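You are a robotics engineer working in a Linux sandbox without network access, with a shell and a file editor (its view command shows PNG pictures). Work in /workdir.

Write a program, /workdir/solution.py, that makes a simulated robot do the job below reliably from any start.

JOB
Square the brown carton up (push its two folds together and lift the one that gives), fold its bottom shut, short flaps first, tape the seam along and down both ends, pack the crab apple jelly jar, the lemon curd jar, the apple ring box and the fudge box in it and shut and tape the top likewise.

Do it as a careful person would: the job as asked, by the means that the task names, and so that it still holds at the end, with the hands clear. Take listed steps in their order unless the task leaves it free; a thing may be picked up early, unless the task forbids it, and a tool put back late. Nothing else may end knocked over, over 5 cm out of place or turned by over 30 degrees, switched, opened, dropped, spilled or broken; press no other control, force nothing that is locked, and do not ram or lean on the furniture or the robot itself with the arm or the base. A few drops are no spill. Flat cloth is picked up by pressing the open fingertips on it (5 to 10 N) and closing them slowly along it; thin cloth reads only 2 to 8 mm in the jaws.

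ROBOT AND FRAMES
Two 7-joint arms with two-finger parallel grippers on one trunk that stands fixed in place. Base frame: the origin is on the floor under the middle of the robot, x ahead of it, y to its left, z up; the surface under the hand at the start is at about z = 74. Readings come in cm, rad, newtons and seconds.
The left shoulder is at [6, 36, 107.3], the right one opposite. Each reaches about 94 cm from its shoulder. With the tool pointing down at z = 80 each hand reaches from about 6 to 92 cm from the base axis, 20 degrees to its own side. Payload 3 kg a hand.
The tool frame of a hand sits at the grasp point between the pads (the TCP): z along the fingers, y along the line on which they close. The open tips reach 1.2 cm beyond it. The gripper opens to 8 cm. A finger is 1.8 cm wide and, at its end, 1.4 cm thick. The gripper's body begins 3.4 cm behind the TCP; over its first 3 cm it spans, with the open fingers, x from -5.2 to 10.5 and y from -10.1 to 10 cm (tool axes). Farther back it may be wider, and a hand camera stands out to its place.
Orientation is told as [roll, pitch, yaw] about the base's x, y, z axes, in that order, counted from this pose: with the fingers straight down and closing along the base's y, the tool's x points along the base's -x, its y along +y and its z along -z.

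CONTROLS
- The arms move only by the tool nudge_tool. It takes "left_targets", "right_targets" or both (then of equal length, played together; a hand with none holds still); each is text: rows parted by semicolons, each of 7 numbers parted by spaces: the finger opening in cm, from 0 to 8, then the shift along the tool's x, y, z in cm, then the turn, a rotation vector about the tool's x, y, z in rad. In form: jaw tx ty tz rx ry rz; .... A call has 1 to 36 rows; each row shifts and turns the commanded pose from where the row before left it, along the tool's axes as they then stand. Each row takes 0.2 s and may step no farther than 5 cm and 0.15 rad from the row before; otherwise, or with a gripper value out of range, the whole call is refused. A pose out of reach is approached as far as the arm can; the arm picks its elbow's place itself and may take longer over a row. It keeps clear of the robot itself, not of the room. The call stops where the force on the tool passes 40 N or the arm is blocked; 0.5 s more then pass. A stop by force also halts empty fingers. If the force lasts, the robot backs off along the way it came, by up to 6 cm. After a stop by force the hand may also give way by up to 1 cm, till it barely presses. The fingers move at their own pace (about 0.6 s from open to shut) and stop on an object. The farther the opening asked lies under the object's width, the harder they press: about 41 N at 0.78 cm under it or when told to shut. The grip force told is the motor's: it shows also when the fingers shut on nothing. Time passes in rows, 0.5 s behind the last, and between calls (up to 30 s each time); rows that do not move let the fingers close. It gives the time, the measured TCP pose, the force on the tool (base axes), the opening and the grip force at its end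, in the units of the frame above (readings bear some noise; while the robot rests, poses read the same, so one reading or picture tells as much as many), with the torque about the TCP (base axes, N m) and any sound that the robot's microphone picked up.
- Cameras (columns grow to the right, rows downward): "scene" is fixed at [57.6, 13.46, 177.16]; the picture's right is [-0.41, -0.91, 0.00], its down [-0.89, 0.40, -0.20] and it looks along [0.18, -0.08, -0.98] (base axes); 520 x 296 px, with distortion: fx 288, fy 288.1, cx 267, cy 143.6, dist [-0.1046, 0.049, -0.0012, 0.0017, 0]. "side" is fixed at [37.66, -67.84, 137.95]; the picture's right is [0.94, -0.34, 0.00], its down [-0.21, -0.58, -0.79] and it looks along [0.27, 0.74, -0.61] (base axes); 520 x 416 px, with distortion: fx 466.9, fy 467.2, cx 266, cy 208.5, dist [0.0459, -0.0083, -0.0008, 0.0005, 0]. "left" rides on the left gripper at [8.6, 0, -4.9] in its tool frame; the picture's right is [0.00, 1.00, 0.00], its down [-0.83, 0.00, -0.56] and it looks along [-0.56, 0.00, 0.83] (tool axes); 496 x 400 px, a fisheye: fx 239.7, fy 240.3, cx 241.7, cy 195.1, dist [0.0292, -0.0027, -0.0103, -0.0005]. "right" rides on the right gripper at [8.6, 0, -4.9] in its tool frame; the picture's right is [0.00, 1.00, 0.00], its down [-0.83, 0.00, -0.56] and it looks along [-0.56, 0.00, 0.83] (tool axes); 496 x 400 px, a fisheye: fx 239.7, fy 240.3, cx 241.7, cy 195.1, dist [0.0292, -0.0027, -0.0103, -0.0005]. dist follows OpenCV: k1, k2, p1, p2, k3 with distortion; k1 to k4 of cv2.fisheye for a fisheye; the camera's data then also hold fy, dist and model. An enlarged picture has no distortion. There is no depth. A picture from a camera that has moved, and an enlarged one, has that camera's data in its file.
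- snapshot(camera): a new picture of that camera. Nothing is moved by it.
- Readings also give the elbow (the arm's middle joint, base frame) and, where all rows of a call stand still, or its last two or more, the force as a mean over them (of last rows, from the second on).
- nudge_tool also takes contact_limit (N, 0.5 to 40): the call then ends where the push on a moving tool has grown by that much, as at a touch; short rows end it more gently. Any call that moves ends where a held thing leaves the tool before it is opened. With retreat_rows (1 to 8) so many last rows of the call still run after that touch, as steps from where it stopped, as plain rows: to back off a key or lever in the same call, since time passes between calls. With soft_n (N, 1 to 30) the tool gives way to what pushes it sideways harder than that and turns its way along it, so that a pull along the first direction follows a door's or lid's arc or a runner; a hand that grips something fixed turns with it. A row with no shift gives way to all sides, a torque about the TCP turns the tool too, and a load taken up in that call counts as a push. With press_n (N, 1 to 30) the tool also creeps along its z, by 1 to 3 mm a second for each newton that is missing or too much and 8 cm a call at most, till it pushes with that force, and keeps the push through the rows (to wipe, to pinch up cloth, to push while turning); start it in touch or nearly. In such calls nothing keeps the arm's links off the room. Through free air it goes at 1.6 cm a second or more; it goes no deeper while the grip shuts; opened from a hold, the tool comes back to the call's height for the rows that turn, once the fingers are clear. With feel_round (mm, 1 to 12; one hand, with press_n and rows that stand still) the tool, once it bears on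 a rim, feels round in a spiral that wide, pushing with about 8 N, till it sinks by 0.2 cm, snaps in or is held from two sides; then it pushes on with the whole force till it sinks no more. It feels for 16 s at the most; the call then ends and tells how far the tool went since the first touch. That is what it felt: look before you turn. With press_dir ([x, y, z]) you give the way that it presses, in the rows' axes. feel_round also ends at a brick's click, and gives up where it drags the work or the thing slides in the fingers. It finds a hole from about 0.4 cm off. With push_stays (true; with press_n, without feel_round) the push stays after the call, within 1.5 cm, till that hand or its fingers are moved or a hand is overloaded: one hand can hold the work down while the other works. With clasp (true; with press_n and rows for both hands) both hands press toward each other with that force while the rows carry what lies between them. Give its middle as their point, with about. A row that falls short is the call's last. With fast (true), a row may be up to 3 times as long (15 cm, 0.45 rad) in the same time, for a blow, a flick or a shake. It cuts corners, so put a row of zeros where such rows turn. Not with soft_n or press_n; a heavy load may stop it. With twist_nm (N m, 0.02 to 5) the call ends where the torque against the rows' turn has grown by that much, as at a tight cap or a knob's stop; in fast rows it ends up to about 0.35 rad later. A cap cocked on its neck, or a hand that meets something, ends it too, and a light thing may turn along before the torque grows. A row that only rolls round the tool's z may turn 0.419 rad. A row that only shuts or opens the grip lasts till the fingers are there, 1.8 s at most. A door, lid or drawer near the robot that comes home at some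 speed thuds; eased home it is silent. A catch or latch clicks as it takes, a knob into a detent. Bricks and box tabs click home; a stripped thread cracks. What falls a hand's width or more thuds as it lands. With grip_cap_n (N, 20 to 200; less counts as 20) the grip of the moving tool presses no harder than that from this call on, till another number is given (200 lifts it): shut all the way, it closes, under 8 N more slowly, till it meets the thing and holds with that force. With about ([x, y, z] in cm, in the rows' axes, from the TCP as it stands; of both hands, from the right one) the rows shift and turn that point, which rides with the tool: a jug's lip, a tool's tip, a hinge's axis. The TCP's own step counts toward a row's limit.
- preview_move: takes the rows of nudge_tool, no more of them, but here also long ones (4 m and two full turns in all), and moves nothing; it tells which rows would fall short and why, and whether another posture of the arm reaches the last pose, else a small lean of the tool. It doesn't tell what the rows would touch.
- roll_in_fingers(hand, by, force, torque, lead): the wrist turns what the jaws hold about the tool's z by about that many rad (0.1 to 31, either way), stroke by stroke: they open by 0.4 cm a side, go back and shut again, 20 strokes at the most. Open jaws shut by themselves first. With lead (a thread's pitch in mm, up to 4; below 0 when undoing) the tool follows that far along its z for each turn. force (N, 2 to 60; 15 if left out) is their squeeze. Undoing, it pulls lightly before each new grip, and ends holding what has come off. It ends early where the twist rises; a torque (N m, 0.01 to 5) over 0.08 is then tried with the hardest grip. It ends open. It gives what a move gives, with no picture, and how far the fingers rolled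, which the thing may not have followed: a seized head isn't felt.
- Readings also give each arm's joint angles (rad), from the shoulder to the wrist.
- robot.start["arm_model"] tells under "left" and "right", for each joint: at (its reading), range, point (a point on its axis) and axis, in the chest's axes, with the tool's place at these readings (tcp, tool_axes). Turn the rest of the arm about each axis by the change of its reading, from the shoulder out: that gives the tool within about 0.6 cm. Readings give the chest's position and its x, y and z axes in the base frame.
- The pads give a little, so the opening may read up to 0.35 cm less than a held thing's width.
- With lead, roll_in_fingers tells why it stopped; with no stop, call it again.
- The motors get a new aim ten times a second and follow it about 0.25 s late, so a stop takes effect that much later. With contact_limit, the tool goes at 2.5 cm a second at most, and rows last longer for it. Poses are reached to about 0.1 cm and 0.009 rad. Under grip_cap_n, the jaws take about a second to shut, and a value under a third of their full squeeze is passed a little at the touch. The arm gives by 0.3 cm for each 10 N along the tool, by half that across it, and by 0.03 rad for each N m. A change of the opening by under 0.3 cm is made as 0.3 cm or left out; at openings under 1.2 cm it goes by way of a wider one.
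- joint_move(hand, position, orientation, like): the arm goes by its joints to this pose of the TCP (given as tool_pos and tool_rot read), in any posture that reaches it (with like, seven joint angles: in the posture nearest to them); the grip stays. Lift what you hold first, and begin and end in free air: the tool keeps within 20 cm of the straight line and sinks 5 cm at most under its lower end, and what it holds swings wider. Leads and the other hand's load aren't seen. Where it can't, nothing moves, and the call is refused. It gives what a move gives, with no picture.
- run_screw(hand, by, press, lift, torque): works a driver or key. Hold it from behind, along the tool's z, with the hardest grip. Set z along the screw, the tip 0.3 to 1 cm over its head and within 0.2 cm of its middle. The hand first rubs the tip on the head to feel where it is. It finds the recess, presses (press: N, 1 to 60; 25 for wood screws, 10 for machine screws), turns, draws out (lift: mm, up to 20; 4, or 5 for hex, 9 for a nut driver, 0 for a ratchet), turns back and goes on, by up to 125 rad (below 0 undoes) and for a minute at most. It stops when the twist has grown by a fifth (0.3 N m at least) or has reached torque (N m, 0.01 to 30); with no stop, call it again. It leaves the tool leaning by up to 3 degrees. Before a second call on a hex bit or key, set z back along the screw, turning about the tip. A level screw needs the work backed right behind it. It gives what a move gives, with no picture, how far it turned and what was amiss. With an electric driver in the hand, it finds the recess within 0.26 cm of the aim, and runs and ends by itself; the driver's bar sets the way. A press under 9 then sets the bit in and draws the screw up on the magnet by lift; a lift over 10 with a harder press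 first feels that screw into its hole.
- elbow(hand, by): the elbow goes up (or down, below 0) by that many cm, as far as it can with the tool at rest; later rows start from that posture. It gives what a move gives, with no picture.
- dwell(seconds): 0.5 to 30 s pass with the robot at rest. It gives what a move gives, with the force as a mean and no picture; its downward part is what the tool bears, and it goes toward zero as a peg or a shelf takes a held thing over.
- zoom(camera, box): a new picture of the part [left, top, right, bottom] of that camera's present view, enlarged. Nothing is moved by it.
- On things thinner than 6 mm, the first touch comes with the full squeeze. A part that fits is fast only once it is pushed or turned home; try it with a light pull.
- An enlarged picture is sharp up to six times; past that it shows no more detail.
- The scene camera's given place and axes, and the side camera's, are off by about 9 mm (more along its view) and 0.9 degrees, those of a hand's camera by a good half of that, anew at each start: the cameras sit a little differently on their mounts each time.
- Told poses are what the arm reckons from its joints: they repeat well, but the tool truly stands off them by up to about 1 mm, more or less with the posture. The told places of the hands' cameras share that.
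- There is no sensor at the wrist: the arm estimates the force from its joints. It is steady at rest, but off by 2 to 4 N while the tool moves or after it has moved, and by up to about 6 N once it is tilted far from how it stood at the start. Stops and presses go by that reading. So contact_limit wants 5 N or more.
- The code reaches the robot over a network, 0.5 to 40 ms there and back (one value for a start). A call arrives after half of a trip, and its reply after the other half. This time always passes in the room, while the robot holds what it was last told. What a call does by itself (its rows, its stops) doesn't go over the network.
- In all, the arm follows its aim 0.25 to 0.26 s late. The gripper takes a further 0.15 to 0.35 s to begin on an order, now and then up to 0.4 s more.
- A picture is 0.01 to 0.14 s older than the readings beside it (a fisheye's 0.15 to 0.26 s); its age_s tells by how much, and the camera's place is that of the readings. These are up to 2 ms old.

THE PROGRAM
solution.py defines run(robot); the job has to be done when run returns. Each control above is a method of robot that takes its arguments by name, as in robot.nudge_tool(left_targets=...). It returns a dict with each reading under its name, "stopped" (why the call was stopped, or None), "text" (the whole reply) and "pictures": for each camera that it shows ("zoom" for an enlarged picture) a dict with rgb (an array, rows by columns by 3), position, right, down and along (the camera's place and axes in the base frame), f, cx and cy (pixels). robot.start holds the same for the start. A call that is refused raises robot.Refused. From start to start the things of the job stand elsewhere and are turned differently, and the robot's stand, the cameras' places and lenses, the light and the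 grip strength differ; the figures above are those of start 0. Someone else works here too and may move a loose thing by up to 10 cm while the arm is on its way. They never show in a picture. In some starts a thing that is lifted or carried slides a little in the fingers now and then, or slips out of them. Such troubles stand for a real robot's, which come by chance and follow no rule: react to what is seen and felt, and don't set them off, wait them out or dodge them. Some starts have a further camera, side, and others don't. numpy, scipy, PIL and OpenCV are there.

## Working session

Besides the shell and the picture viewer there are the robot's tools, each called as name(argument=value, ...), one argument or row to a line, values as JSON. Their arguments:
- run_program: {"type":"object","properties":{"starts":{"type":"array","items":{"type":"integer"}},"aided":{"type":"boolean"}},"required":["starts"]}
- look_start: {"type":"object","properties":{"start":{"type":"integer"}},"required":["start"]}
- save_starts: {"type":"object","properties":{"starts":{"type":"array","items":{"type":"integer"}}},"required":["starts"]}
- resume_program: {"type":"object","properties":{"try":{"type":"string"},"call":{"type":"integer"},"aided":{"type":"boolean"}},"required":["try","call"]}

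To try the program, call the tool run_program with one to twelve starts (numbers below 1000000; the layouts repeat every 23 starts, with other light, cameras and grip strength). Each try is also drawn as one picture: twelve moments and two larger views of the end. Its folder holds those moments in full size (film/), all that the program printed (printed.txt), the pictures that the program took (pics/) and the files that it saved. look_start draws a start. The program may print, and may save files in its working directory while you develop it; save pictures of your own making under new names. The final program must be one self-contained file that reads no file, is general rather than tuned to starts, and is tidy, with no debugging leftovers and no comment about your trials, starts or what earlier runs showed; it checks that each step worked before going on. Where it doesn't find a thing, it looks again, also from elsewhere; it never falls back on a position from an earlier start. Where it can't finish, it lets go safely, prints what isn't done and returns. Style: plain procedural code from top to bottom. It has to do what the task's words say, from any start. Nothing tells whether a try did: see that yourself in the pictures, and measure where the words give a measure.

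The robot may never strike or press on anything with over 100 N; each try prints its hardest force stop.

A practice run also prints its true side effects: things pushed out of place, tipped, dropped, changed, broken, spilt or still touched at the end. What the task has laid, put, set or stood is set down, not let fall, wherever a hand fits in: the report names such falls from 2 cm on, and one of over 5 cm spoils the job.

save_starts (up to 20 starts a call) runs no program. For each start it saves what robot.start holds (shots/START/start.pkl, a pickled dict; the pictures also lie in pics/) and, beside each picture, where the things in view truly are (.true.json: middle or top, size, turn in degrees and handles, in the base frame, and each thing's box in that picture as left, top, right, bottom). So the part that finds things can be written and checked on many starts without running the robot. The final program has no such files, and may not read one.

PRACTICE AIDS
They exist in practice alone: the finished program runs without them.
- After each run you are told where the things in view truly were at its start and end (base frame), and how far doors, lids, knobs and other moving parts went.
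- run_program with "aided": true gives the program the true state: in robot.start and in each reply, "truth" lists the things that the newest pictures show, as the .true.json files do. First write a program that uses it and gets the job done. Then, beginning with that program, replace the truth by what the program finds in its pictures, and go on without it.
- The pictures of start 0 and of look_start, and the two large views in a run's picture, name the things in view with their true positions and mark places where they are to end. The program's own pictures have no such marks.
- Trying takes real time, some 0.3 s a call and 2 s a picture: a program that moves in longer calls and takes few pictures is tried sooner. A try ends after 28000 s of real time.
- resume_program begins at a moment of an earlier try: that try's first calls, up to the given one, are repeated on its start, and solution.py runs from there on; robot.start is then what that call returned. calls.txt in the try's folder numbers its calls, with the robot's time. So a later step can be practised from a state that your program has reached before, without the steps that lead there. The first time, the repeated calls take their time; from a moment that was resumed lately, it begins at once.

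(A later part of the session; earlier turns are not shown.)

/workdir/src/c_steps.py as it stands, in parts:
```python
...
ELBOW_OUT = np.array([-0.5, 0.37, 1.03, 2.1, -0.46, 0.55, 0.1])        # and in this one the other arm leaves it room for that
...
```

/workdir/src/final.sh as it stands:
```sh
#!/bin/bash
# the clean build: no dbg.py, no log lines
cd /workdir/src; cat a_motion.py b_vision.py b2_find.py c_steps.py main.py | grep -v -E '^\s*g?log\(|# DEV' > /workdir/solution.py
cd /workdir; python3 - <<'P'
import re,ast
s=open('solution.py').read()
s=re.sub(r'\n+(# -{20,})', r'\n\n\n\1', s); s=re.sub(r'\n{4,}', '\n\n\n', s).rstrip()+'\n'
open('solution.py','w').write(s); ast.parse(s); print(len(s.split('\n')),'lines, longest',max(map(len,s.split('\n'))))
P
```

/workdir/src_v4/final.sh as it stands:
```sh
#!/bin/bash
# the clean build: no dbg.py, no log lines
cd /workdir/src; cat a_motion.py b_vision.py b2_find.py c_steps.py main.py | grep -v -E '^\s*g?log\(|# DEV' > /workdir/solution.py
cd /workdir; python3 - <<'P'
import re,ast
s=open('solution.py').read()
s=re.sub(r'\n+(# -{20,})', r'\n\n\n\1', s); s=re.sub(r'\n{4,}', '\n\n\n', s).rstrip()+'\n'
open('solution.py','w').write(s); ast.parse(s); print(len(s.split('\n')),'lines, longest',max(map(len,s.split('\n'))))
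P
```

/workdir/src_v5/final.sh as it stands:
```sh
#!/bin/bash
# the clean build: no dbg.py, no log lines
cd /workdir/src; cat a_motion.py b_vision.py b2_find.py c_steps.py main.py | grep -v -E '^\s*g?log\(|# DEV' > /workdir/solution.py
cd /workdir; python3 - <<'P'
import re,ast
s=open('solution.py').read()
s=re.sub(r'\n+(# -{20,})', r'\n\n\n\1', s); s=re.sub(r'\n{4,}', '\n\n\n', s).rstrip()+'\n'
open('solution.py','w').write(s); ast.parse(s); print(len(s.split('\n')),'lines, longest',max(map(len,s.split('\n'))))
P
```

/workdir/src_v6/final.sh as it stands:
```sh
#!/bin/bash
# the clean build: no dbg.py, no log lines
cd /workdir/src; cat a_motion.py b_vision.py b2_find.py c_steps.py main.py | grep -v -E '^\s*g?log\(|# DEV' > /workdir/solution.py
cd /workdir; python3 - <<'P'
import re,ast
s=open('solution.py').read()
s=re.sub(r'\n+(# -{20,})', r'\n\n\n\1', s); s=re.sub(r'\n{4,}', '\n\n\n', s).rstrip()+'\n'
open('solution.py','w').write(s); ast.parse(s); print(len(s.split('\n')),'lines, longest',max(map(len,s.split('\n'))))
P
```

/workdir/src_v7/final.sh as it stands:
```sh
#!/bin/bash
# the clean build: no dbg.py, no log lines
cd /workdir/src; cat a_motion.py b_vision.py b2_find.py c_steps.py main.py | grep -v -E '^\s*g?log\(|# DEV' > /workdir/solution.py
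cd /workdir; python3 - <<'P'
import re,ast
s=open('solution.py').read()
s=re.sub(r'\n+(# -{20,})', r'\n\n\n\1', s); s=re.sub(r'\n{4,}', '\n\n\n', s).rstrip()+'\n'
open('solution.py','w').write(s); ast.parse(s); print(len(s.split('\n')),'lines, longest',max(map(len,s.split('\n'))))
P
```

run_program(
  starts=[241,247,248,249,250,251,252,253],
  aided=true,
)

```text
start 241: the program ran to its end; ended at 1090 s after 481 calls; force stops 0; side effects: none; picture: runs/102_start241/film.png
truly, at the start (base frame, cm): brown carton middle [72.7, -8.7, 74.2], turned -88.0 degrees; crab apple jelly jar middle [60.7, 6.5, 77.1], turned 118.0 degrees; brown carton inside top [68.5, -8.8, 81.8], turned -88.0 degrees; lemon curd jar middle [63.8, -41.0, 77.1], turned -127.0 degrees; apple ring box middle [85.8, 15.0, 77.0], turned 17.0 degrees; fudge box middle [83.4, -40.4, 76.0], turned -101.0 degrees; brown carton left bottom flap middle [64.4, -6.0, 74.8], turned to 0.0 degrees (shut 90.0, open 0.0); brown carton right bottom flap middle [65.1, -27.0, 74.4], turned to -0.0 degrees (shut 90.0, open 0.0); brown carton back bottom flap middle [64.6, -24.0, 75.1], turned to 0.0 degrees (shut 90.0, open 0.0); brown carton left wall middle [72.6, -5.7, 74.8], turned to 2.0 degrees (shut 90.0, open 0.0); red tape gun middle [77.9, 28.8, 76.9], turned 0.0 degrees; brown carton front bottom flap middle [64.1, -9.0, 74.2], turned to 0.0 degrees (shut 90.0, open 0.0); brown carton right wall middle [73.4, -26.7, 74.4], turned to 2.0 degrees (shut 90.0, open 0.0); brown carton back wall middle [73.3, -23.6, 75.1], turned to 178.0 degrees (shut 90.0, open 0.0); brown carton left top flap middle [80.9, -5.4, 74.8], turned to 0.0 degrees (shut 90.0, open 0.0);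 brown carton front top flap middle [81.4, -8.4, 74.2], turned to 0.0 degrees (shut 90.0, open 0.0)
truly, at the end (base frame, cm): brown carton middle [73.1, -6.5, 79.0], turned -141.0 degrees; crab apple jelly jar middle [66.9, -7.2, 77.8], turned 129.0 degrees; brown carton inside top [68.3, -0.5, 74.8], turned -141.0 degrees; lemon curd jar middle [68.6, 5.7, 77.8], turned 10.0 degrees; apple ring box middle [73.8, -0.1, 77.7], turned -51.0 degrees; fudge box middle [62.0, -1.6, 76.7], turned -50.0 degrees; brown carton right top flap middle [62.6, -4.9, 83.4], turned to 89.7 degrees (shut 90.0, open 0.0); brown carton right wall middle [59.7, -7.4, 79.0], turned to 87.5 degrees (shut 90.0, open 0.0); brown carton back top flap middle [65.4, 2.1, 83.8], turned to 89.9 degrees (shut 90.0, open 0.0); brown carton back wall middle [63.0, 5.0, 79.0], turned to 92.5 degrees (shut 90.0, open 0.0); brown carton front top flap middle [70.7, -3.5, 83.8], turned to 90.0 degrees (shut 90.0, open 0.0); red tape gun middle [78.4, 29.0, 76.9], turned 1.0 degrees; brown carton left top flap middle [73.5, 3.5, 83.4], turned to 89.7 degrees (shut 90.0, open 0.0); brown carton left wall middle [76.3, 6.0, 79.0], turned to 87.5 degrees (shut 90.0, open 0.0); brown carton back bottom flap middle [65.4, 2.1, 74.2], turned to 90.0 degrees (shut 90.0, open 0.0); brown carton front bottom flap middle [70.7, -3.5, 74.2], turned to 90.0 degrees (shut 90.0, open 0.0)
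truly, parts that move: brown carton left bottom flap turns from 90 (shut) to 0 (open) degrees: 0 at the start, 0 to 113.4 on the way, 89.7 at the end; brown carton right bottom flap turns from 90 (shut) to 0 (open) degrees: -0 at the start, -0 to 116.8 on the way, 89.7 at the end; brown carton back bottom flap turns from 90 (shut) to 0 (open) degrees: 0 at the start, -1.4 to 90.3 on the way, 90 at the end; brown carton left wall turns from 90 (shut) to 0 (open) degrees: 2 at the start, 2 to 135 on the way, 87.5 at the end; brown carton front bottom flap turns from 90 (shut) to 0 (open) degrees: 0 at the start, -0.9 to 90.3 on the way, 90 at the end; brown carton right wall turns from 90 (shut) to 0 (open) degrees: 2 at the start, 2 to 135 on the way, 87.5 at the end; brown carton back wall turns from 90 (shut) to 0 (open) degrees: 178 at the start, 45 to 178 on the way, 92.5 at the end; brown carton left top flap turns from 90 (shut) to 0 (open) degrees: 0 at the start, -123.8 to 103.7 on the way, 89.7 at the end
t49 Trouble: a hand met something on its way
t1090 The carton is packed and taped.

start 247: the program ran to its end; ended at 1076 s after 491 calls; force stops 0; side effects: none; picture: runs/102_start247/film.png
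truly, at the start (base frame, cm): brown carton middle [73.6, -3.2, 74.2], turned -78.0 degrees; crab apple jelly jar middle [84.1, 19.3, 77.1], turned 17.0 degrees; brown carton inside top [69.5, -4.1, 81.8], turned -78.0 degrees; lemon curd jar middle [74.6, -34.7, 77.1], turned -68.0 degrees; apple ring box middle [74.2, 24.0, 77.0], turned 2.0 degrees; fudge box middle [91.4, -31.1, 76.0], turned -41.0 degrees; brown carton back bottom flap middle [68.4, -19.6, 75.1], turned to 0.0 degrees (shut 90.0, open 0.0); brown carton front bottom flap middle [65.2, -5.0, 74.2], turned to 0.0 degrees (shut 90.0, open 0.0); brown carton back wall middle [76.8, -17.8, 75.1], turned to 178.0 degrees (shut 90.0, open 0.0); brown carton left bottom flap middle [64.9, -2.0, 74.8], turned to 0.0 degrees (shut 90.0, open 0.0); brown carton left wall middle [73.0, -0.2, 74.8], turned to 2.0 degrees (shut 90.0, open 0.0); brown carton back top flap middle [85.3, -15.9, 75.1], turned to 0.0 degrees (shut 90.0, open 0.0)
truly, at the end (base frame, cm): brown carton middle [74.0, -6.4, 79.0], turned -140.0 degrees; crab apple jelly jar middle [67.7, -7.0, 77.8], turned 6.0 degrees; brown carton inside top [69.1, -0.5, 74.8], turned -140.0 degrees; lemon curd jar middle [69.6, 5.3, 77.8], turned 52.0 degrees; apple ring box middle [74.2, 0.2, 77.7], turned -49.0 degrees; fudge box middle [62.9, -1.8, 76.7], turned 130.0 degrees; brown carton right top flap middle [63.5, -5.1, 83.4], turned to 89.7 degrees (shut 90.0, open 0.0); brown carton right wall middle [60.7, -7.6, 79.0], turned to 87.5 degrees (shut 90.0, open 0.0); brown carton back top flap middle [66.1, 2.0, 83.8], turned to 89.8 degrees (shut 90.0, open 0.0); brown carton back wall middle [63.6, 4.9, 79.0], turned to 92.5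 degrees (shut 90.0, open 0.0); brown carton front top flap middle [71.6, -3.5, 83.8], turned to 89.9 degrees (shut 90.0, open 0.0); brown carton left top flap middle [74.2, 3.6, 83.4], turned to 89.7 degrees (shut 90.0, open 0.0); red tape gun middle [80.7, 37.7, 76.9], turned 0.0 degrees; brown carton left wall middle [77.0, 6.2, 79.0], turned to 87.5 degrees (shut 90.0, open 0.0); brown carton back bottom flap middle [66.1, 2.0, 74.2], turned to 90.0 degrees (shut 90.0, open 0.0); brown carton front bottom flap middle [71.6, -3.5, 74.2], turned to 90.0 degrees (shut 90.0, open 0.0)
truly, parts that move: brown carton back bottom flap turns from 90 (shut) to 0 (open) degrees: 0 at the start, -1.4 to 90.3 on the way, 90 at the end; brown carton front bottom flap turns from 90 (shut) to 0 (open) degrees: 0 at the start, -4.9 to 90.3 on the way, 90 at the end; brown carton back wall turns from 90 (shut) to 0 (open) degrees: 178 at the start, 45 to 178 on the way, 92.5 at the end; brown carton left bottom flap turns from 90 (shut) to 0 (open) degrees: 0 at the start, 0 to 115.1 on the way, 89.7 at the end; brown carton left wall turns from 90 (shut) to 0 (open) degrees: 2 at the start, 2 to 135 on the way, 87.5 at the end; brown carton back top flap turns from 90 (shut) to 0 (open) degrees: 0 at the start, -126.5 to 90.3 on the way, 89.8 at the end; brown carton left top flap turns from 90 (shut) to 0 (open) degrees: 0 at the start, -123 to 103.7 on the way, 89.7 at the end; brown carton front top flap turns from 90 (shut) to 0 (open) degrees: 0 at the start, -123 to 90.3 on the way, 89.9 at the end
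t1076 The carton is packed and taped.

start 248: the program ran to its end; ended at 1089 s after 495 calls; force stops 0; side effects: none; picture: runs/102_start248/film.png
truly, at the start (base frame, cm): crab apple jelly jar middle [63.0, 21.3, 77.1], turned -60.0 degrees; brown carton inside top [69.5, 0.1, 81.8], turned -86.0 degrees; lemon curd jar middle [59.1, -29.9, 77.1], turned 22.0 degrees; apple ring box middle [74.6, 18.6, 77.0], turned 43.0 degrees; fudge box middle [71.5, -30.1, 76.0], turned 120.0 degrees; brown carton left bottom flap middle [65.3, 2.8, 74.8], turned to 0.0 degrees (shut 90.0, open 0.0); brown carton front bottom flap middle [65.1, -0.2, 74.2], turned to 0.0 degrees (shut 90.0, open 0.0); brown carton left wall middle [73.5, 3.4, 74.8], turned to 2.0 degrees (shut 90.0, open 0.0); brown carton right bottom flap middle [66.7, -18.2, 74.4], turned to -0.0 degrees (shut 90.0, open 0.0); brown carton back bottom flap middle [66.1, -15.2, 75.1], turned to 0.0 degrees (shut 90.0, open 0.0); brown carton right wall middle [74.9, -17.6, 74.4], turned to 2.0 degrees (shut 90.0, open 0.0); brown carton back wall middle [74.7, -14.6, 75.1], turned to 178.0 degrees (shut 90.0, open 0.0); brown carton left top flap middle [81.7, 3.9, 74.8], turned to 0.0 degrees (shut 90.0, open 0.0); brown carton front top flap middle [82.3, 0.9, 74.2], turned to 0.0 degrees (shut 90.0, open 0.0); red tape gun middle [77.8, 38.0, 76.9], turned -15.0 degrees; brown carton right top flap middle [83.1, -17.1, 74.4], turned to -0.0 degrees (shut 90.0, open 0.0)
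truly, at the end (base frame, cm): brown carton middle [73.6, -5.9, 79.0], turned -139.0 degrees; crab apple jelly jar middle [67.4, -6.8, 77.8], turned -72.0 degrees; brown carton inside top [68.6, -0.1, 74.8], turned -139.0 degrees; lemon curd jar middle [69.3, 5.8, 77.8], turned 140.0 degrees; apple ring box middle [73.6, 0.5, 77.7], turned -49.0 degrees; fudge box middle [62.7, -1.3, 76.7], turned -49.0 degrees; brown carton right top flap middle [63.1, -4.8, 83.4], turned to 89.7 degrees (shut 90.0, open 0.0); brown carton right wall middle [60.3, -7.4, 79.0], turned to 87.5 degrees (shut 90.0, open 0.0); brown carton back top flap middle [65.5, 2.3, 83.8], turned to 90.0 degrees (shut 90.0, open 0.0); brown carton back wall middle [63.0, 5.2, 79.0], turned to 92.5 degrees (shut 90.0, open 0.0); brown carton front top flap middle [71.1, -3.0, 83.8], turned to 90.0 degrees (shut 90.0, open 0.0); brown carton left top flap middle [73.6, 4.1, 83.4], turned to 89.7 degrees (shut 90.0, open 0.0); red tape gun middle [77.6, 38.7, 76.9], turned -14.0 degrees; brown carton right bottom flap middle [63.1, -4.8, 74.5], turned to 89.7 degrees (shut 90.0, open 0.0); brown carton left wall middle [76.3, 6.7, 79.0], turned to 87.5 degrees (shut 90.0, open 0.0); brown carton back bottom flap middle [65.5, 2.3, 74.2], turned to 90.0 degrees (shut 90.0, open 0.0)
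truly, parts that move: brown carton left bottom flap turns from 90 (shut) to 0 (open) degrees: 0 at the start, 0 to 113 on the way, 89.7 at the end; brown carton front bottom flap turns from 90 (shut) to 0 (open) degrees: 0 at the start, -1.5 to 90.3 on the way, 90 at the end; brown carton left wall turns from 90 (shut) to 0 (open) degrees: 2 at the start, 2 to 135 on the way, 87.5 at the end; brown carton right bottom flap turns from 90 (shut) to 0 (open) degrees: -0 at the start, -0 to 117.3 on the way, 89.7 at the end; brown carton back bottom flap turns from 90 (shut) to 0 (open) degrees: 0 at the start, -1.5 to 90.3 on the way, 90 at the end; brown carton right wall turns from 90 (shut) to 0 (open) degrees: 2 at the start, 2 to 135 on the way, 87.5 at the end; brown carton back wall turns from 90 (shut) to 0 (open) degrees: 178 at the start, 45 to 178 on the way, 92.5 at the end; brown carton left top flap turns from 90 (shut) to 0 (open) degrees: 0 at the start, -123.3 to 101.6 on the way, 89.7 at the end
t661 Trouble: stopped in row 2 (right hand): the held thing left the tool; the commanded pose i
t1089 The carton is packed and taped.

start 249: the program ran to its end; ended at 1065 s after 477 calls; force stops 0; side effects: none; picture: runs/102_start249/film.png
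truly, at the start (base frame, cm): brown carton middle [73.0, 7.5, 74.2], turned -90.0 degrees; crab apple jelly jar middle [56.5, 19.7, 77.1], turned 68.0 degrees; brown carton inside top [68.8, 7.5, 81.8], turned -90.0 degrees; lemon curd jar middle [60.6, -26.9, 77.1], turned -67.0 degrees; apple ring box middle [79.4, 26.6, 77.0], turned -119.0 degrees; fudge box middle [72.1, -30.3, 76.0], turned -144.0 degrees; red tape gun middle [72.9, 38.8, 76.9], turned 0.0 degrees; brown carton left bottom flap middle [64.8, 10.5, 74.8], turned to 0.0 degrees (shut 90.0, open 0.0); brown carton back bottom flap middle [64.4, -7.5, 75.1], turned to 0.0 degrees (shut 90.0, open 0.0); brown carton right bottom flap middle [64.8, -10.5, 74.4], turned to -0.0 degrees (shut 90.0, open 0.0); brown carton front bottom flap middle [64.4, 7.5, 74.2], turned to 0.0 degrees (shut 90.0, open 0.0); brown carton left wall middle [73.0, 10.5, 74.8], turned to 2.0 degrees (shut 90.0, open 0.0); brown carton back wall middle [73.0, -7.5, 75.1], turned to 178.0 degrees (shut 90.0, open 0.0); brown carton right wall middle [73.0, -10.5, 74.4], turned to 2.0 degrees (shut 90.0, open 0.0); brown carton left top flap middle [81.2, 10.5, 74.8], turned to 0.0 degrees (shut 90.0, open 0.0); brown carton back top flap middle [81.6, -7.5, 75.1], turned to 0.0 degrees (shut 90.0, open 0.0)
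truly, at the end (base frame, cm): brown carton middle [72.7, -6.6, 79.0], turned -141.0 degrees; crab apple jelly jar middle [66.5, -7.3, 77.8], turned 58.0 degrees; brown carton inside top [67.9, -0.6, 74.8], turned -141.0 degrees; lemon curd jar middle [68.8, 5.2, 77.8], turned 58.0 degrees; apple ring box middle [73.1, -0.1, 77.7], turned 129.0 degrees; fudge box middle [62.0, -1.8, 76.7], turned -51.0 degrees; brown carton right top flap middle [62.2, -5.0, 83.4], turned to 89.7 degrees (shut 90.0, open 0.0); brown carton right wall middle [59.4, -7.6, 79.0], turned to 87.5 degrees (shut 90.0, open 0.0); red tape gun middle [73.1, 38.9, 76.9], turned 2.0 degrees; brown carton back top flap middle [65.0, 2.0, 83.8], turned to 90.0 degrees (shut 90.0, open 0.0); brown carton front top flap middle [70.3, -3.6, 83.8], turned to 90.0 degrees (shut 90.0, open 0.0); brown carton back wall middle [62.6, 4.9, 79.0], turned to 92.5 degrees (shut 90.0, open 0.0); brown carton left top flap middle [73.1, 3.4, 83.4], turned to 89.7 degrees (shut 90.0, open 0.0); brown carton right bottom flap middle [62.2, -5.0, 74.5], turned to 89.7 degrees (shut 90.0, open 0.0); brown carton left wall middle [75.9, 5.9, 79.0], turned to 87.5 degrees (shut 90.0, open 0.0); brown carton back bottom flap middle [65.0, 2.0, 74.2], turned to 90.0 degrees (shut 90.0, open 0.0)
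truly, parts that move: brown carton left bottom flap turns from 90 (shut) to 0 (open) degrees: 0 at the start, 0 to 114.6 on the way, 89.7 at the end; brown carton back bottom flap turns from 90 (shut) to 0 (open) degrees: 0 at the start, -1.4 to 90.3 on the way, 90 at the end; brown carton right bottom flap turns from 90 (shut) to 0 (open) degrees: -0 at the start, -0 to 116.8 on the way, 89.7 at the end; brown carton front bottom flap turns from 90 (shut) to 0 (open) degrees: 0 at the start, -0.4 to 90.3 on the way, 90 at the end; brown carton left wall turns from 90 (shut) to 0 (open) degrees: 2 at the start, 2 to 135 on the way, 87.5 at the end; brown carton back wall turns from 90 (shut) to 0 (open) degrees: 178 at the start, 45 to 178 on the way, 92.5 at the end; brown carton right wall turns from 90 (shut) to 0 (open) degrees: 2 at the start, 2 to 135 on the way, 87.5 at the end; brown carton left top flap turns from 90 (shut) to 0 (open) degrees: 0 at the start, -124.5 to 103.6 on the way, 89.7 at the end
t52 Trouble: stopped in row 3 (right hand): the held thing left the tool; the commanded pose i
t1065 The carton is packed and taped.

start 250: the program ran to its end; ended at 1312 s after 601 calls; force stops 0; side effects: none; picture: runs/102_start250/film.png
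truly, at the start (base frame, cm): crab apple jelly jar middle [60.5, 26.0, 77.1], turned -101.0 degrees; brown carton inside top [60.6, 7.8, 81.8], turned -92.0 degrees; lemon curd jar middle [68.3, -21.3, 77.1], turned 118.0 degrees; apple ring box middle [81.8, 26.7, 77.0], turned -143.0 degrees; fudge box middle [79.1, -28.1, 76.0], turned -11.0 degrees; brown carton left bottom flap middle [56.7, 10.9, 74.8], turned to 0.0 degrees (shut 90.0, open 0.0); brown carton front bottom flap middle [56.2, 7.9, 74.2], turned to 0.0 degrees (shut 90.0, open 0.0); brown carton left wall middle [64.9, 10.7, 74.8], turned to 2.0 degrees (shut 90.0, open 0.0); brown carton right bottom flap middle [56.1, -10.1, 74.4], turned to -0.0 degrees (shut 90.0, open 0.0); brown carton right wall middle [64.4, -10.3, 74.4], turned to 2.0 degrees (shut 90.0, open 0.0); brown carton back bottom flap middle [55.8, -7.1, 75.1], turned to 0.0 degrees (shut 90.0, open 0.0); brown carton back wall middle [64.5, -7.3, 75.1], turned to 178.0 degrees (shut 90.0, open 0.0); brown carton left top flap middle [73.2, 10.5, 74.8], turned to 0.0 degrees (shut 90.0, open 0.0); brown carton back top flap middle [73.1, -7.5, 75.1], turned to 0.0 degrees (shut 90.0, open 0.0); brown carton front top flap middle [73.5, 7.4, 74.2], turned to 0.0 degrees (shut 90.0, open 0.0)
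truly, at the end (base frame, cm): brown carton middle [74.0, -5.9, 79.0], turned -139.0 degrees; crab apple jelly jar middle [67.5, -6.7, 77.8], turned -100.0 degrees; brown carton inside top [69.0, -0.1, 74.8], turned -139.0 degrees; lemon curd jar middle [69.8, 5.9, 77.8], turned -128.0 degrees; apple ring box middle [74.1, 0.7, 77.7], turned 130.0 degrees; fudge box middle [62.9, -1.4, 76.7], turned 130.0 degrees; brown carton right top flap middle [63.4, -4.7, 83.4], turned to 89.9 degrees (shut 90.0, open 0.0); brown carton right wall middle [60.6, -7.3, 79.0], turned to 87.5 degrees (shut 90.0, open 0.0); brown carton back top flap middle [66.0, 2.4, 83.8], turned to 90.2 degrees (shut 90.0, open 0.0); brown carton back wall middle [63.5, 5.3, 79.0], turned to 92.5 degrees (shut 90.0, open 0.0); brown carton front top flap middle [71.5, -3.0, 83.8], turned to 90.2 degrees (shut 90.0, open 0.0); brown carton left top flap middle [74.0, 4.0, 83.4], turned to 89.9 degrees (shut 90.0, open 0.0); brown carton right bottom flap middle [63.4, -4.7, 74.5], turned to 89.7 degrees (shut 90.0, open 0.0); brown carton left wall middle [76.8, 6.7, 79.0], turned to 87.5 degrees (shut 90.0, open 0.0); brown carton back bottom flap middle [66.0, 2.4, 74.2], turned to 90.0 degrees (shut 90.0, open 0.0); red tape gun middle [83.8, 41.7, 76.9], turned -3.0 degrees
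truly, parts that move: brown carton left bottom flap turns from 90 (shut) to 0 (open) degrees: 0 at the start, 0 to 112.9 on the way, 89.7 at the end; brown carton front bottom flap turns from 90 (shut) to 0 (open) degrees: 0 at the start, -0.9 to 90.3 on the way, 90 at the end; brown carton left wall turns from 90 (shut) to 0 (open) degrees: 2 at the start, 2 to 135 on the way, 87.5 at the end; brown carton right bottom flap turns from 90 (shut) to 0 (open) degrees: -0 at the start, -0 to 117.3 on the way, 89.7 at the end; brown carton right wall turns from 90 (shut) to 0 (open) degrees: 2 at the start, 2 to 135 on the way, 87.5 at the end; brown carton back bottom flap turns from 90 (shut) to 0 (open) degrees: 0 at the start, -1.5 to 90.3 on the way, 90 at the end; brown carton back wall turns from 90 (shut) to 0 (open) degrees: 178 at the start, 45 to 178 on the way, 92.5 at the end; brown carton left top flap turns from 90 (shut) to 0 (open) degrees: 0 at the start, -123.8 to 104.3 on the way, 89.9 at the end
t49 Trouble: stopped in row 2 (right hand): the held thing left the tool; the commanded pose i
t960 Trouble: stopped in row 7 (left hand): the held thing left the tool; the commanded pose is
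t1114 Trouble: stopped in row 4 (left hand): the held thing left the tool; the commanded pose is
t1312 The carton is packed and taped.

start 251: the program ran to its end; ended at 1034 s after 462 calls; force stops 0; side effects: none; picture: runs/102_start251/film.png
truly, at the start (base frame, cm): brown carton middle [70.2, 6.6, 74.2], turned -95.0 degrees; crab apple jelly jar middle [62.6, 26.8, 77.1], turned -55.0 degrees; brown carton inside top [66.0, 6.9, 81.8], turned -95.0 degrees; lemon curd jar middle [72.3, -21.7, 77.1], turned -8.0 degrees; apple ring box middle [72.0, 23.1, 77.0], turned 6.0 degrees; fudge box middle [85.0, -29.6, 76.0], turned 177.0 degrees; brown carton right bottom flap middle [60.5, -10.7, 74.4], turned to -0.0 degrees (shut 90.0, open 0.0); brown carton back bottom flap middle [60.4, -7.6, 75.1], turned to 0.0 degrees (shut 90.0, open 0.0); brown carton back wall middle [69.0, -8.4, 75.1], turned to 178.0 degrees (shut 90.0, open 0.0); brown carton left bottom flap middle [62.3, 10.3, 74.8], turned to 0.0 degrees (shut 90.0, open 0.0); brown carton front bottom flap middle [61.6, 7.3, 74.2], turned to 0.0 degrees (shut 90.0, open 0.0); brown carton right top flap middle [76.9, -12.1, 74.4], turned to -0.0 degrees (shut 90.0, open 0.0); brown carton back top flap middle [77.6, -9.1, 75.1], turned to 0.0 degrees (shut 90.0, open 0.0); brown carton left wall middle [70.5, 9.6, 74.8], turned to 2.0 degrees (shut 90.0, open 0.0); red tape gun middle [71.9, 43.2, 76.9], turned -4.0 degrees; brown carton left top flap middle [78.7, 8.9, 74.8], turned to 0.0 degrees (shut 90.0, open 0.0)
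truly, at the end (base frame, cm): brown carton middle [73.8, -6.0, 79.0], turned -139.0 degrees; crab apple jelly jar middle [67.4, -6.7, 77.8], turned -75.0 degrees; brown carton inside top [68.8, -0.2, 74.8], turned -139.0 degrees; lemon curd jar middle [69.5, 5.6, 77.8], turned 104.0 degrees; apple ring box middle [73.8, 0.6, 77.7], turned -49.0 degrees; fudge box middle [63.0, -1.5, 76.7], turned -49.0 degrees; brown carton right top flap middle [63.3, -4.8, 83.4], turned to 89.7 degrees (shut 90.0, open 0.0); brown carton right wall middle [60.5, -7.4, 79.0], turned to 87.5 degrees (shut 90.0, open 0.0); brown carton back top flap middle [65.7, 2.3, 83.8], turned to 89.9 degrees (shut 90.0, open 0.0); red tape gun middle [71.9, 43.0, 76.9], turned -1.0 degrees; brown carton back wall middle [63.2, 5.2, 79.0], turned to 92.5 degrees (shut 90.0, open 0.0); brown carton front top flap middle [71.3, -3.1, 83.8], turned to 90.0 degrees (shut 90.0, open 0.0); brown carton left top flap middle [73.8, 4.0, 83.4], turned to 89.7 degrees (shut 90.0, open 0.0); brown carton right bottom flap middle [63.3, -4.8, 74.5], turned to 89.7 degrees (shut 90.0, open 0.0); brown carton left wall middle [76.5, 6.7, 79.0], turned to 87.5 degrees (shut 90.0, open 0.0); brown carton back bottom flap middle [65.7, 2.3, 74.2], turned to 90.0 degrees (shut 90.0, open 0.0)
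truly, parts that move: brown carton right bottom flap turns from 90 (shut) to 0 (open) degrees: -0 at the start, -0 to 117.7 on the way, 89.7 at the end; brown carton back bottom flap turns from 90 (shut) to 0 (open) degrees: 0 at the start, -1.5 to 90.3 on the way, 90 at the end; brown carton back wall turns from 90 (shut) to 0 (open) degrees: 178 at the start, 45 to 178 on the way, 92.5 at the end; brown carton left bottom flap turns from 90 (shut) to 0 (open) degrees: 0 at the start, 0 to 113.5 on the way, 89.7 at the end; brown carton front bottom flap turns from 90 (shut) to 0 (open) degrees: 0 at the start, -1.4 to 90.3 on the way, 90 at the end; brown carton right top flap turns from 90 (shut) to 0 (open) degrees: -0 at the start, -125 to 103.3 on the way, 89.7 at the end; brown carton back top flap turns from 90 (shut) to 0 (open) degrees: 0 at the start, -125.8 to 90.3 on the way, 89.9 at the end; brown carton left wall turns from 90 (shut) to 0 (open) degrees: 2 at the start, 2 to 135 on the way, 87.5 at the end
t1034 The carton is packed and taped.

start 252: the program ran to its end; ended at 1032 s after 452 calls; force stops 0; side effects: none; picture: runs/102_start252/film.png
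truly, at the start (base frame, cm): crab apple jelly jar middle [57.2, 34.7, 77.1], turned 160.0 degrees; brown carton inside top [68.6, 14.8, 81.8], turned -99.0 degrees; lemon curd jar middle [72.6, -26.6, 77.1], turned 94.0 degrees; apple ring box middle [82.2, 33.9, 77.0], turned -105.0 degrees; fudge box middle [71.4, -16.0, 76.0], turned 156.0 degrees; brown carton back bottom flap middle [61.8, 0.7, 75.1], turned to 0.0 degrees (shut 90.0, open 0.0); brown carton back wall middle [70.4, -0.7, 75.1], turned to 178.0 degrees (shut 90.0, open 0.0); brown carton front bottom flap middle [64.2, 15.5, 74.2], turned to 0.0 degrees (shut 90.0, open 0.0); brown carton left bottom flap middle [65.1, 18.4, 74.8], turned to 0.0 degrees (shut 90.0, open 0.0); brown carton back top flap middle [78.9, -2.1, 75.1], turned to 0.0 degrees (shut 90.0, open 0.0); brown carton left wall middle [73.2, 17.1, 74.8], turned to 2.0 degrees (shut 90.0, open 0.0); brown carton front top flap middle [81.3, 12.7, 74.2], turned to 0.0 degrees (shut 90.0, open 0.0)
truly, at the end (base frame, cm): brown carton middle [73.4, -6.7, 79.0], turned -141.0 degrees; crab apple jelly jar middle [67.1, -7.2, 77.8], turned 131.0 degrees; brown carton inside top [68.6, -0.7, 74.8], turned -141.0 degrees; lemon curd jar middle [69.2, 5.3, 77.8], turned -151.0 degrees; apple ring box middle [73.8, -0.2, 77.7], turned 129.0 degrees; fudge box middle [62.7, -1.9, 76.7], turned -51.0 degrees; brown carton right top flap middle [62.9, -5.2, 83.4], turned to 89.7 degrees (shut 90.0, open 0.0); brown carton right wall middle [60.1, -7.7, 79.0], turned to 87.5 degrees (shut 90.0, open 0.0); brown carton back top flap middle [65.6, 1.9, 83.8], turned to 89.9 degrees (shut 90.0, open 0.0); brown carton front top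 flap middle [71.0, -3.7, 83.8], turned to 90.0 degrees (shut 90.0, open 0.0); brown carton back wall middle [63.2, 4.8, 79.0], turned to 92.5 degrees (shut 90.0, open 0.0); brown carton left top flap middle [73.7, 3.3, 83.4], turned to 89.7 degrees (shut 90.0, open 0.0); brown carton left wall middle [76.6, 5.9, 79.0], turned to 87.5 degrees (shut 90.0, open 0.0); brown carton back bottom flap middle [65.6, 1.9, 74.2], turned to 90.0 degrees (shut 90.0, open 0.0); brown carton front bottom flap middle [71.0, -3.7, 74.2], turned to 90.0 degrees (shut 90.0, open 0.0); red tape gun middle [79.4, 50.9, 76.9], turned 10.0 degrees
truly, parts that move: brown carton back bottom flap turns from 90 (shut) to 0 (open) degrees: 0 at the start, -1.5 to 90.3 on the way, 90 at the end; brown carton back wall turns from 90 (shut) to 0 (open) degrees: 178 at the start, 45 to 178 on the way, 92.5 at the end; brown carton front bottom flap turns from 90 (shut) to 0 (open) degrees: 0 at the start, -1.5 to 90.3 on the way, 90 at the end; brown carton left bottom flap turns from 90 (shut) to 0 (open) degrees: 0 at the start, 0 to 113.3 on the way, 89.7 at the end; brown carton back top flap turns from 90 (shut) to 0 (open) degrees: 0 at the start, -126.2 to 90.3 on the way, 89.9 at the end; brown carton left wall turns from 90 (shut) to 0 (open) degrees: 2 at the start, 2 to 135 on the way, 87.5 at the end; brown carton front top flap turns from 90 (shut) to 0 (open) degrees: 0 at the start, -123.7 to 90.3 on the way, 90 at the end; brown carton left top flap turns from 90 (shut) to 0 (open) degrees: 0 at the start, -124.3 to 103.4 on the way, 89.7 at the end
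t1032 The carton is packed and taped.

start 253: the program ran to its end; ended at 1061 s after 470 calls; force stops 0; side effects: none; picture: runs/102_start253/film.png
truly, at the start (base frame, cm): brown carton middle [73.0, 12.5, 74.2], turned -90.0 degrees; crab apple jelly jar middle [55.9, 22.4, 77.1], turned -130.0 degrees; brown carton inside top [68.8, 12.5, 81.8], turned -90.0 degrees; lemon curd jar middle [70.3, -16.9, 77.1], turned 107.0 degrees; apple ring box middle [77.2, 29.0, 77.0], turned 180.0 degrees; fudge box middle [67.6, -27.2, 76.0], turned -27.0 degrees; brown carton left bottom flap middle [64.8, 15.5, 74.8], turned to 0.0 degrees (shut 90.0, open 0.0); brown carton right bottom flap middle [64.8, -5.5, 74.4], turned to -0.0 degrees (shut 90.0, open 0.0); brown carton back bottom flap middle [64.4, -2.5, 75.1], turned to 0.0 degrees (shut 90.0, open 0.0); brown carton front bottom flap middle [64.4, 12.5, 74.2], turned to 0.0 degrees (shut 90.0, open 0.0); brown carton left wall middle [73.0, 15.5, 74.8], turned to 2.0 degrees (shut 90.0, open 0.0); red tape gun middle [72.9, 43.8, 76.9], turned 0.0 degrees; brown carton back wall middle [73.0, -2.5, 75.1], turned to 178.0 degrees (shut 90.0, open 0.0); brown carton left top flap middle [81.2, 15.5, 74.8], turned to 0.0 degrees (shut 90.0, open 0.0); brown carton front top flap middle [81.6, 12.5, 74.2], turned to 0.0 degrees (shut 90.0, open 0.0); brown carton right top flap middle [81.2, -5.5, 74.4], turned to -0.0 degrees (shut 90.0, open 0.0)
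truly, at the end (base frame, cm): brown carton middle [73.0, -6.5, 79.0], turned -140.0 degrees; brown carton inside top [68.1, -0.6, 74.8], turned -140.0 degrees; lemon curd jar middle [68.9, 5.2, 77.8], turned -145.0 degrees; apple ring box middle [73.3, -0.1, 77.7], turned 129.0 degrees; fudge box middle [62.4, -2.1, 76.7], turned 129.0 degrees; brown carton right top flap middle [62.5, -5.1, 83.4], turned to 89.7 degrees (shut 90.0, open 0.0); brown carton right wall middle [59.6, -7.6, 79.0], turned to 87.5 degrees (shut 90.0, open 0.0); brown carton back top flap middle [65.2, 2.0, 83.8], turned to 90.0 degrees (shut 90.0, open 0.0); brown carton front top flap middle [70.6, -3.6, 83.8], turned to 90.0 degrees (shut 90.0, open 0.0); brown carton back wall middle [62.7, 4.9, 79.0], turned to 92.5 degrees (shut 90.0, open 0.0); red tape gun middle [73.0, 43.7, 76.9], turned 2.0 degrees; brown carton left top flap middle [73.3, 3.4, 83.4], turned to 89.7 degrees (shut 90.0, open 0.0); brown carton right bottom flap middle [62.5, -5.1, 74.5], turned to 89.7 degrees (shut 90.0, open 0.0); brown carton left wall middle [76.1, 6.0, 79.0], turned to 87.5 degrees (shut 90.0, open 0.0); brown carton back bottom flap middle [65.2, 2.0, 74.2], turned to 90.0 degrees (shut 90.0, open 0.0); brown carton front bottom flap middle [70.6, -3.6, 74.2], turned to 90.0 degrees (shut 90.0, open 0.0)
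truly, parts that move: brown carton left bottom flap turns from 90 (shut) to 0 (open) degrees: 0 at the start, 0 to 114.1 on the way, 89.7 at the end; brown carton right bottom flap turns from 90 (shut) to 0 (open) degrees: -0 at the start, -0 to 116 on the way, 89.7 at the end; brown carton back bottom flap turns from 90 (shut) to 0 (open) degrees: 0 at the start, -1.4 to 90.3 on the way, 90 at the end; brown carton front bottom flap turns from 90 (shut) to 0 (open) degrees: 0 at the start, -4.8 to 90.4 on the way, 90 at the end; brown carton left wall turns from 90 (shut) to 0 (open) degrees: 2 at the start, 2 to 135 on the way, 87.5 at the end; brown carton back wall turns from 90 (shut) to 0 (open) degrees: 178 at the start, 45 to 178 on the way, 92.5 at the end; brown carton left top flap turns from 90 (shut) to 0 (open) degrees: 0 at the start, -124.7 to 102.4 on the way, 89.7 at the end; brown carton front top flap turns from 90 (shut) to 0 (open) degrees: 0 at the start, -125.1 to 90.3 on the way, 90 at the end
t75 Trouble: the lemon curd jar is not between the fingers
t1061 The carton is packed and taped.
```

```bash
cd /workdir
grep -c LEANT runs/102_*/log.txt | tr '\n' ' '; echo; cat runs/102_*/kinds.txt | sort | uniq -c | grep -v -E " (left_|right_|chest|time)" | cut -c1-140; python3 vis/jt.py 102 | grep -E "hold_down|lay_strip|take_posture|tack" | cut -c1-130; grep -h "take_posture<hold_down" runs/102_*/joints.txt | sed -E 's/.* r \[([^]]*)\].*/\1/' | cut -c1-18 | tr '\n' '|'; echo; grep -B4 -A3 "Trouble" runs/102_start241/log.txt | cut -c1-170; grep -B3 -A3 "Trouble" runs/102_start253/log.txt | cut -c1-170
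```

```text
runs/102_start241/log.txt:0 runs/102_start247/log.txt:0 runs/102_start248/log.txt:0 runs/102_start249/log.txt:0 runs/102_start250/log.txt:0 runs/102_start251/log.txt:0 runs/102_start252/log.txt:0 runs/102_start253/log.txt:0 
      8 heard: rip
      8 heard: rip, rip
      8 heard: rip, rip, rip
      7 heard: rip, rip, rip, rip
      3 heard: rip, rip, rip, rip, rip
      3 heard: rip, snap
      2 heard: rip, snap, rip
      8 heard: snap
      8 heard: snap, rip
      8 left joints allow a turn about the tool's z of: [#, #]
      8 right joints allow a turn about the tool's z of: [#, #]
      2 stopped in row # (left hand): the force on the tool changed by as much as was asked; the commanded pose now li
      1 stopped in row # (left hand): the held thing left the tool; the commanded pose is now the measured one
      2 stopped in row # (right hand): the force on the tool changed by as much as was asked; the commanded pose now l
      3 stopped in row # (right hand): the held thing left the tool; the commanded pose is now the measured one
b take_posture   l ++++++++ q6>0.00 lim 0.32(j6) | r ++++++++ q6>0.52 lim 0.49(j2) |
b hold_down      l ++++++++ q6>0.03 lim 0.32(j6) | r ++++++++ q6>0.37 lim 0.90(j4) |
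b tack           l ++++++++ q6>0.63 lim 1.06(j2) | r ++++++++ q6>0.37 lim 0.90(j4) |
b lay_strip      l ++++++++ q6>0.11 lim 0.24(j5) | r ++++++++ q6>1.33 lim 0.49(j2) |
t take_posture   l ++++++++ q6>0.00 lim 0.32(j6) | r ++++++++ q6>0.40 lim 0.37(j2) |
t hold_down      l ++++++++ q6>0.00 lim 0.32(j6) | r ++++++++ q6>0.26 lim 0.84(j6) |
t tack           l ++++++++ q6>0.53 lim 0.97(j2) | r ++++++++ q6>0.26 lim 0.84(j6) |
t lay_strip      l ++++++++ q6>0.27 lim 0.11(j5) | r ++++++++ q6>1.29 lim 0.36(j2) |
-0.49, 0.34, 1.0, |-0.33, 0.47, 0.81,|-0.46, 0.36, 0.98,|-0.34, 0.5, 0.82, |-0.48, 0.34, 1.0, |-0.34, 0.49, 0.82,|-0.49, 0.34, 1.0, |-0.34, 0.46, 0.82,|-0.5, 0.34, 1.01, |-0.33, 0.5, 0.81, |-0.33, 0.5, 0.81, |-0.33, 0.5, 0.82, |-0.5, 0.33, 1.01, |-0.34, 0.5, 0.82, |-0.49, 0.33, 1.0, |-0.34, 0.48, 0.81,|-0.46, 0.35, 0.99,|-0.34, 0.47, 0.82,|
put crab apple jelly jar None [-0.1   0.04  0.11] t37 l F[0, 1, -1] d[-0.1, 0.04, 0.01] g4.93 r F[0, 2, 1] d[-0.01, -0.03, 0.02] g7.99 
park lemon curd jar [ 65. -53.] 1.4
look 5 t46 lemon curd jar [63.6, -40.9, -0.0] err [-0.2, 0.1, 0.0]  
  stopped t49 stopped in row 4 (right hand): the force on the tool changed by as much as was asked; the commanded pose now lies on the row's line, as far along as the too
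Trouble: a hand met something on its way
look 8 t68 lemon curd jar [63.9, -47.0, -0.0] err [-0.1, -0.1, 0.0]  size (5.0, 5.0, 6.2) 
look 9 t73 lemon curd jar [63.9, -46.8, -0.0] err [-0.1, 0.1, 0.0]  
shut on lemon curd jar 5.0 lean 0 yaw -1 t78 l F[-2, 0, 0] d[-0.03, 0.04, 0.0] g7.99 r F[-1, 3, -1] d[0.01, 0.02, -0.08] g4.93 
park lemon curd jar [ 80. -50.] 0.3
look 6 t66 lemon curd jar [70.4, -16.7, -0.0] err [0.1, 0.2, 0.0]  
shut on lemon curd jar 5.0 lean 0 yaw 27 t74 l F[0, -1, -2] d[-0.12, -0.04, -0.01] g6.03 r F[0, 0, -1] d[0.1, -0.02, -0.07] g0.00 
Trouble: the lemon curd jar is not between the fingers
look 9 t94 lemon curd jar [75.0, -23.2, -0.0] err [0.1, 0.1, 0.0]  size (5.0, 5.0, 6.2) 
look 10 t99 lemon curd jar [75.0, -23.1, -0.0] err [0.1, 0.2, 0.0]  
shut on lemon curd jar 5.0 lean 0 yaw 21 t105 l F[-1, -2, -2] d[0.02, 0.02, -0.03] g8.01 r F[-2, 0, -1] d[-0.02, 0.05, 0.02] g4.94 
```

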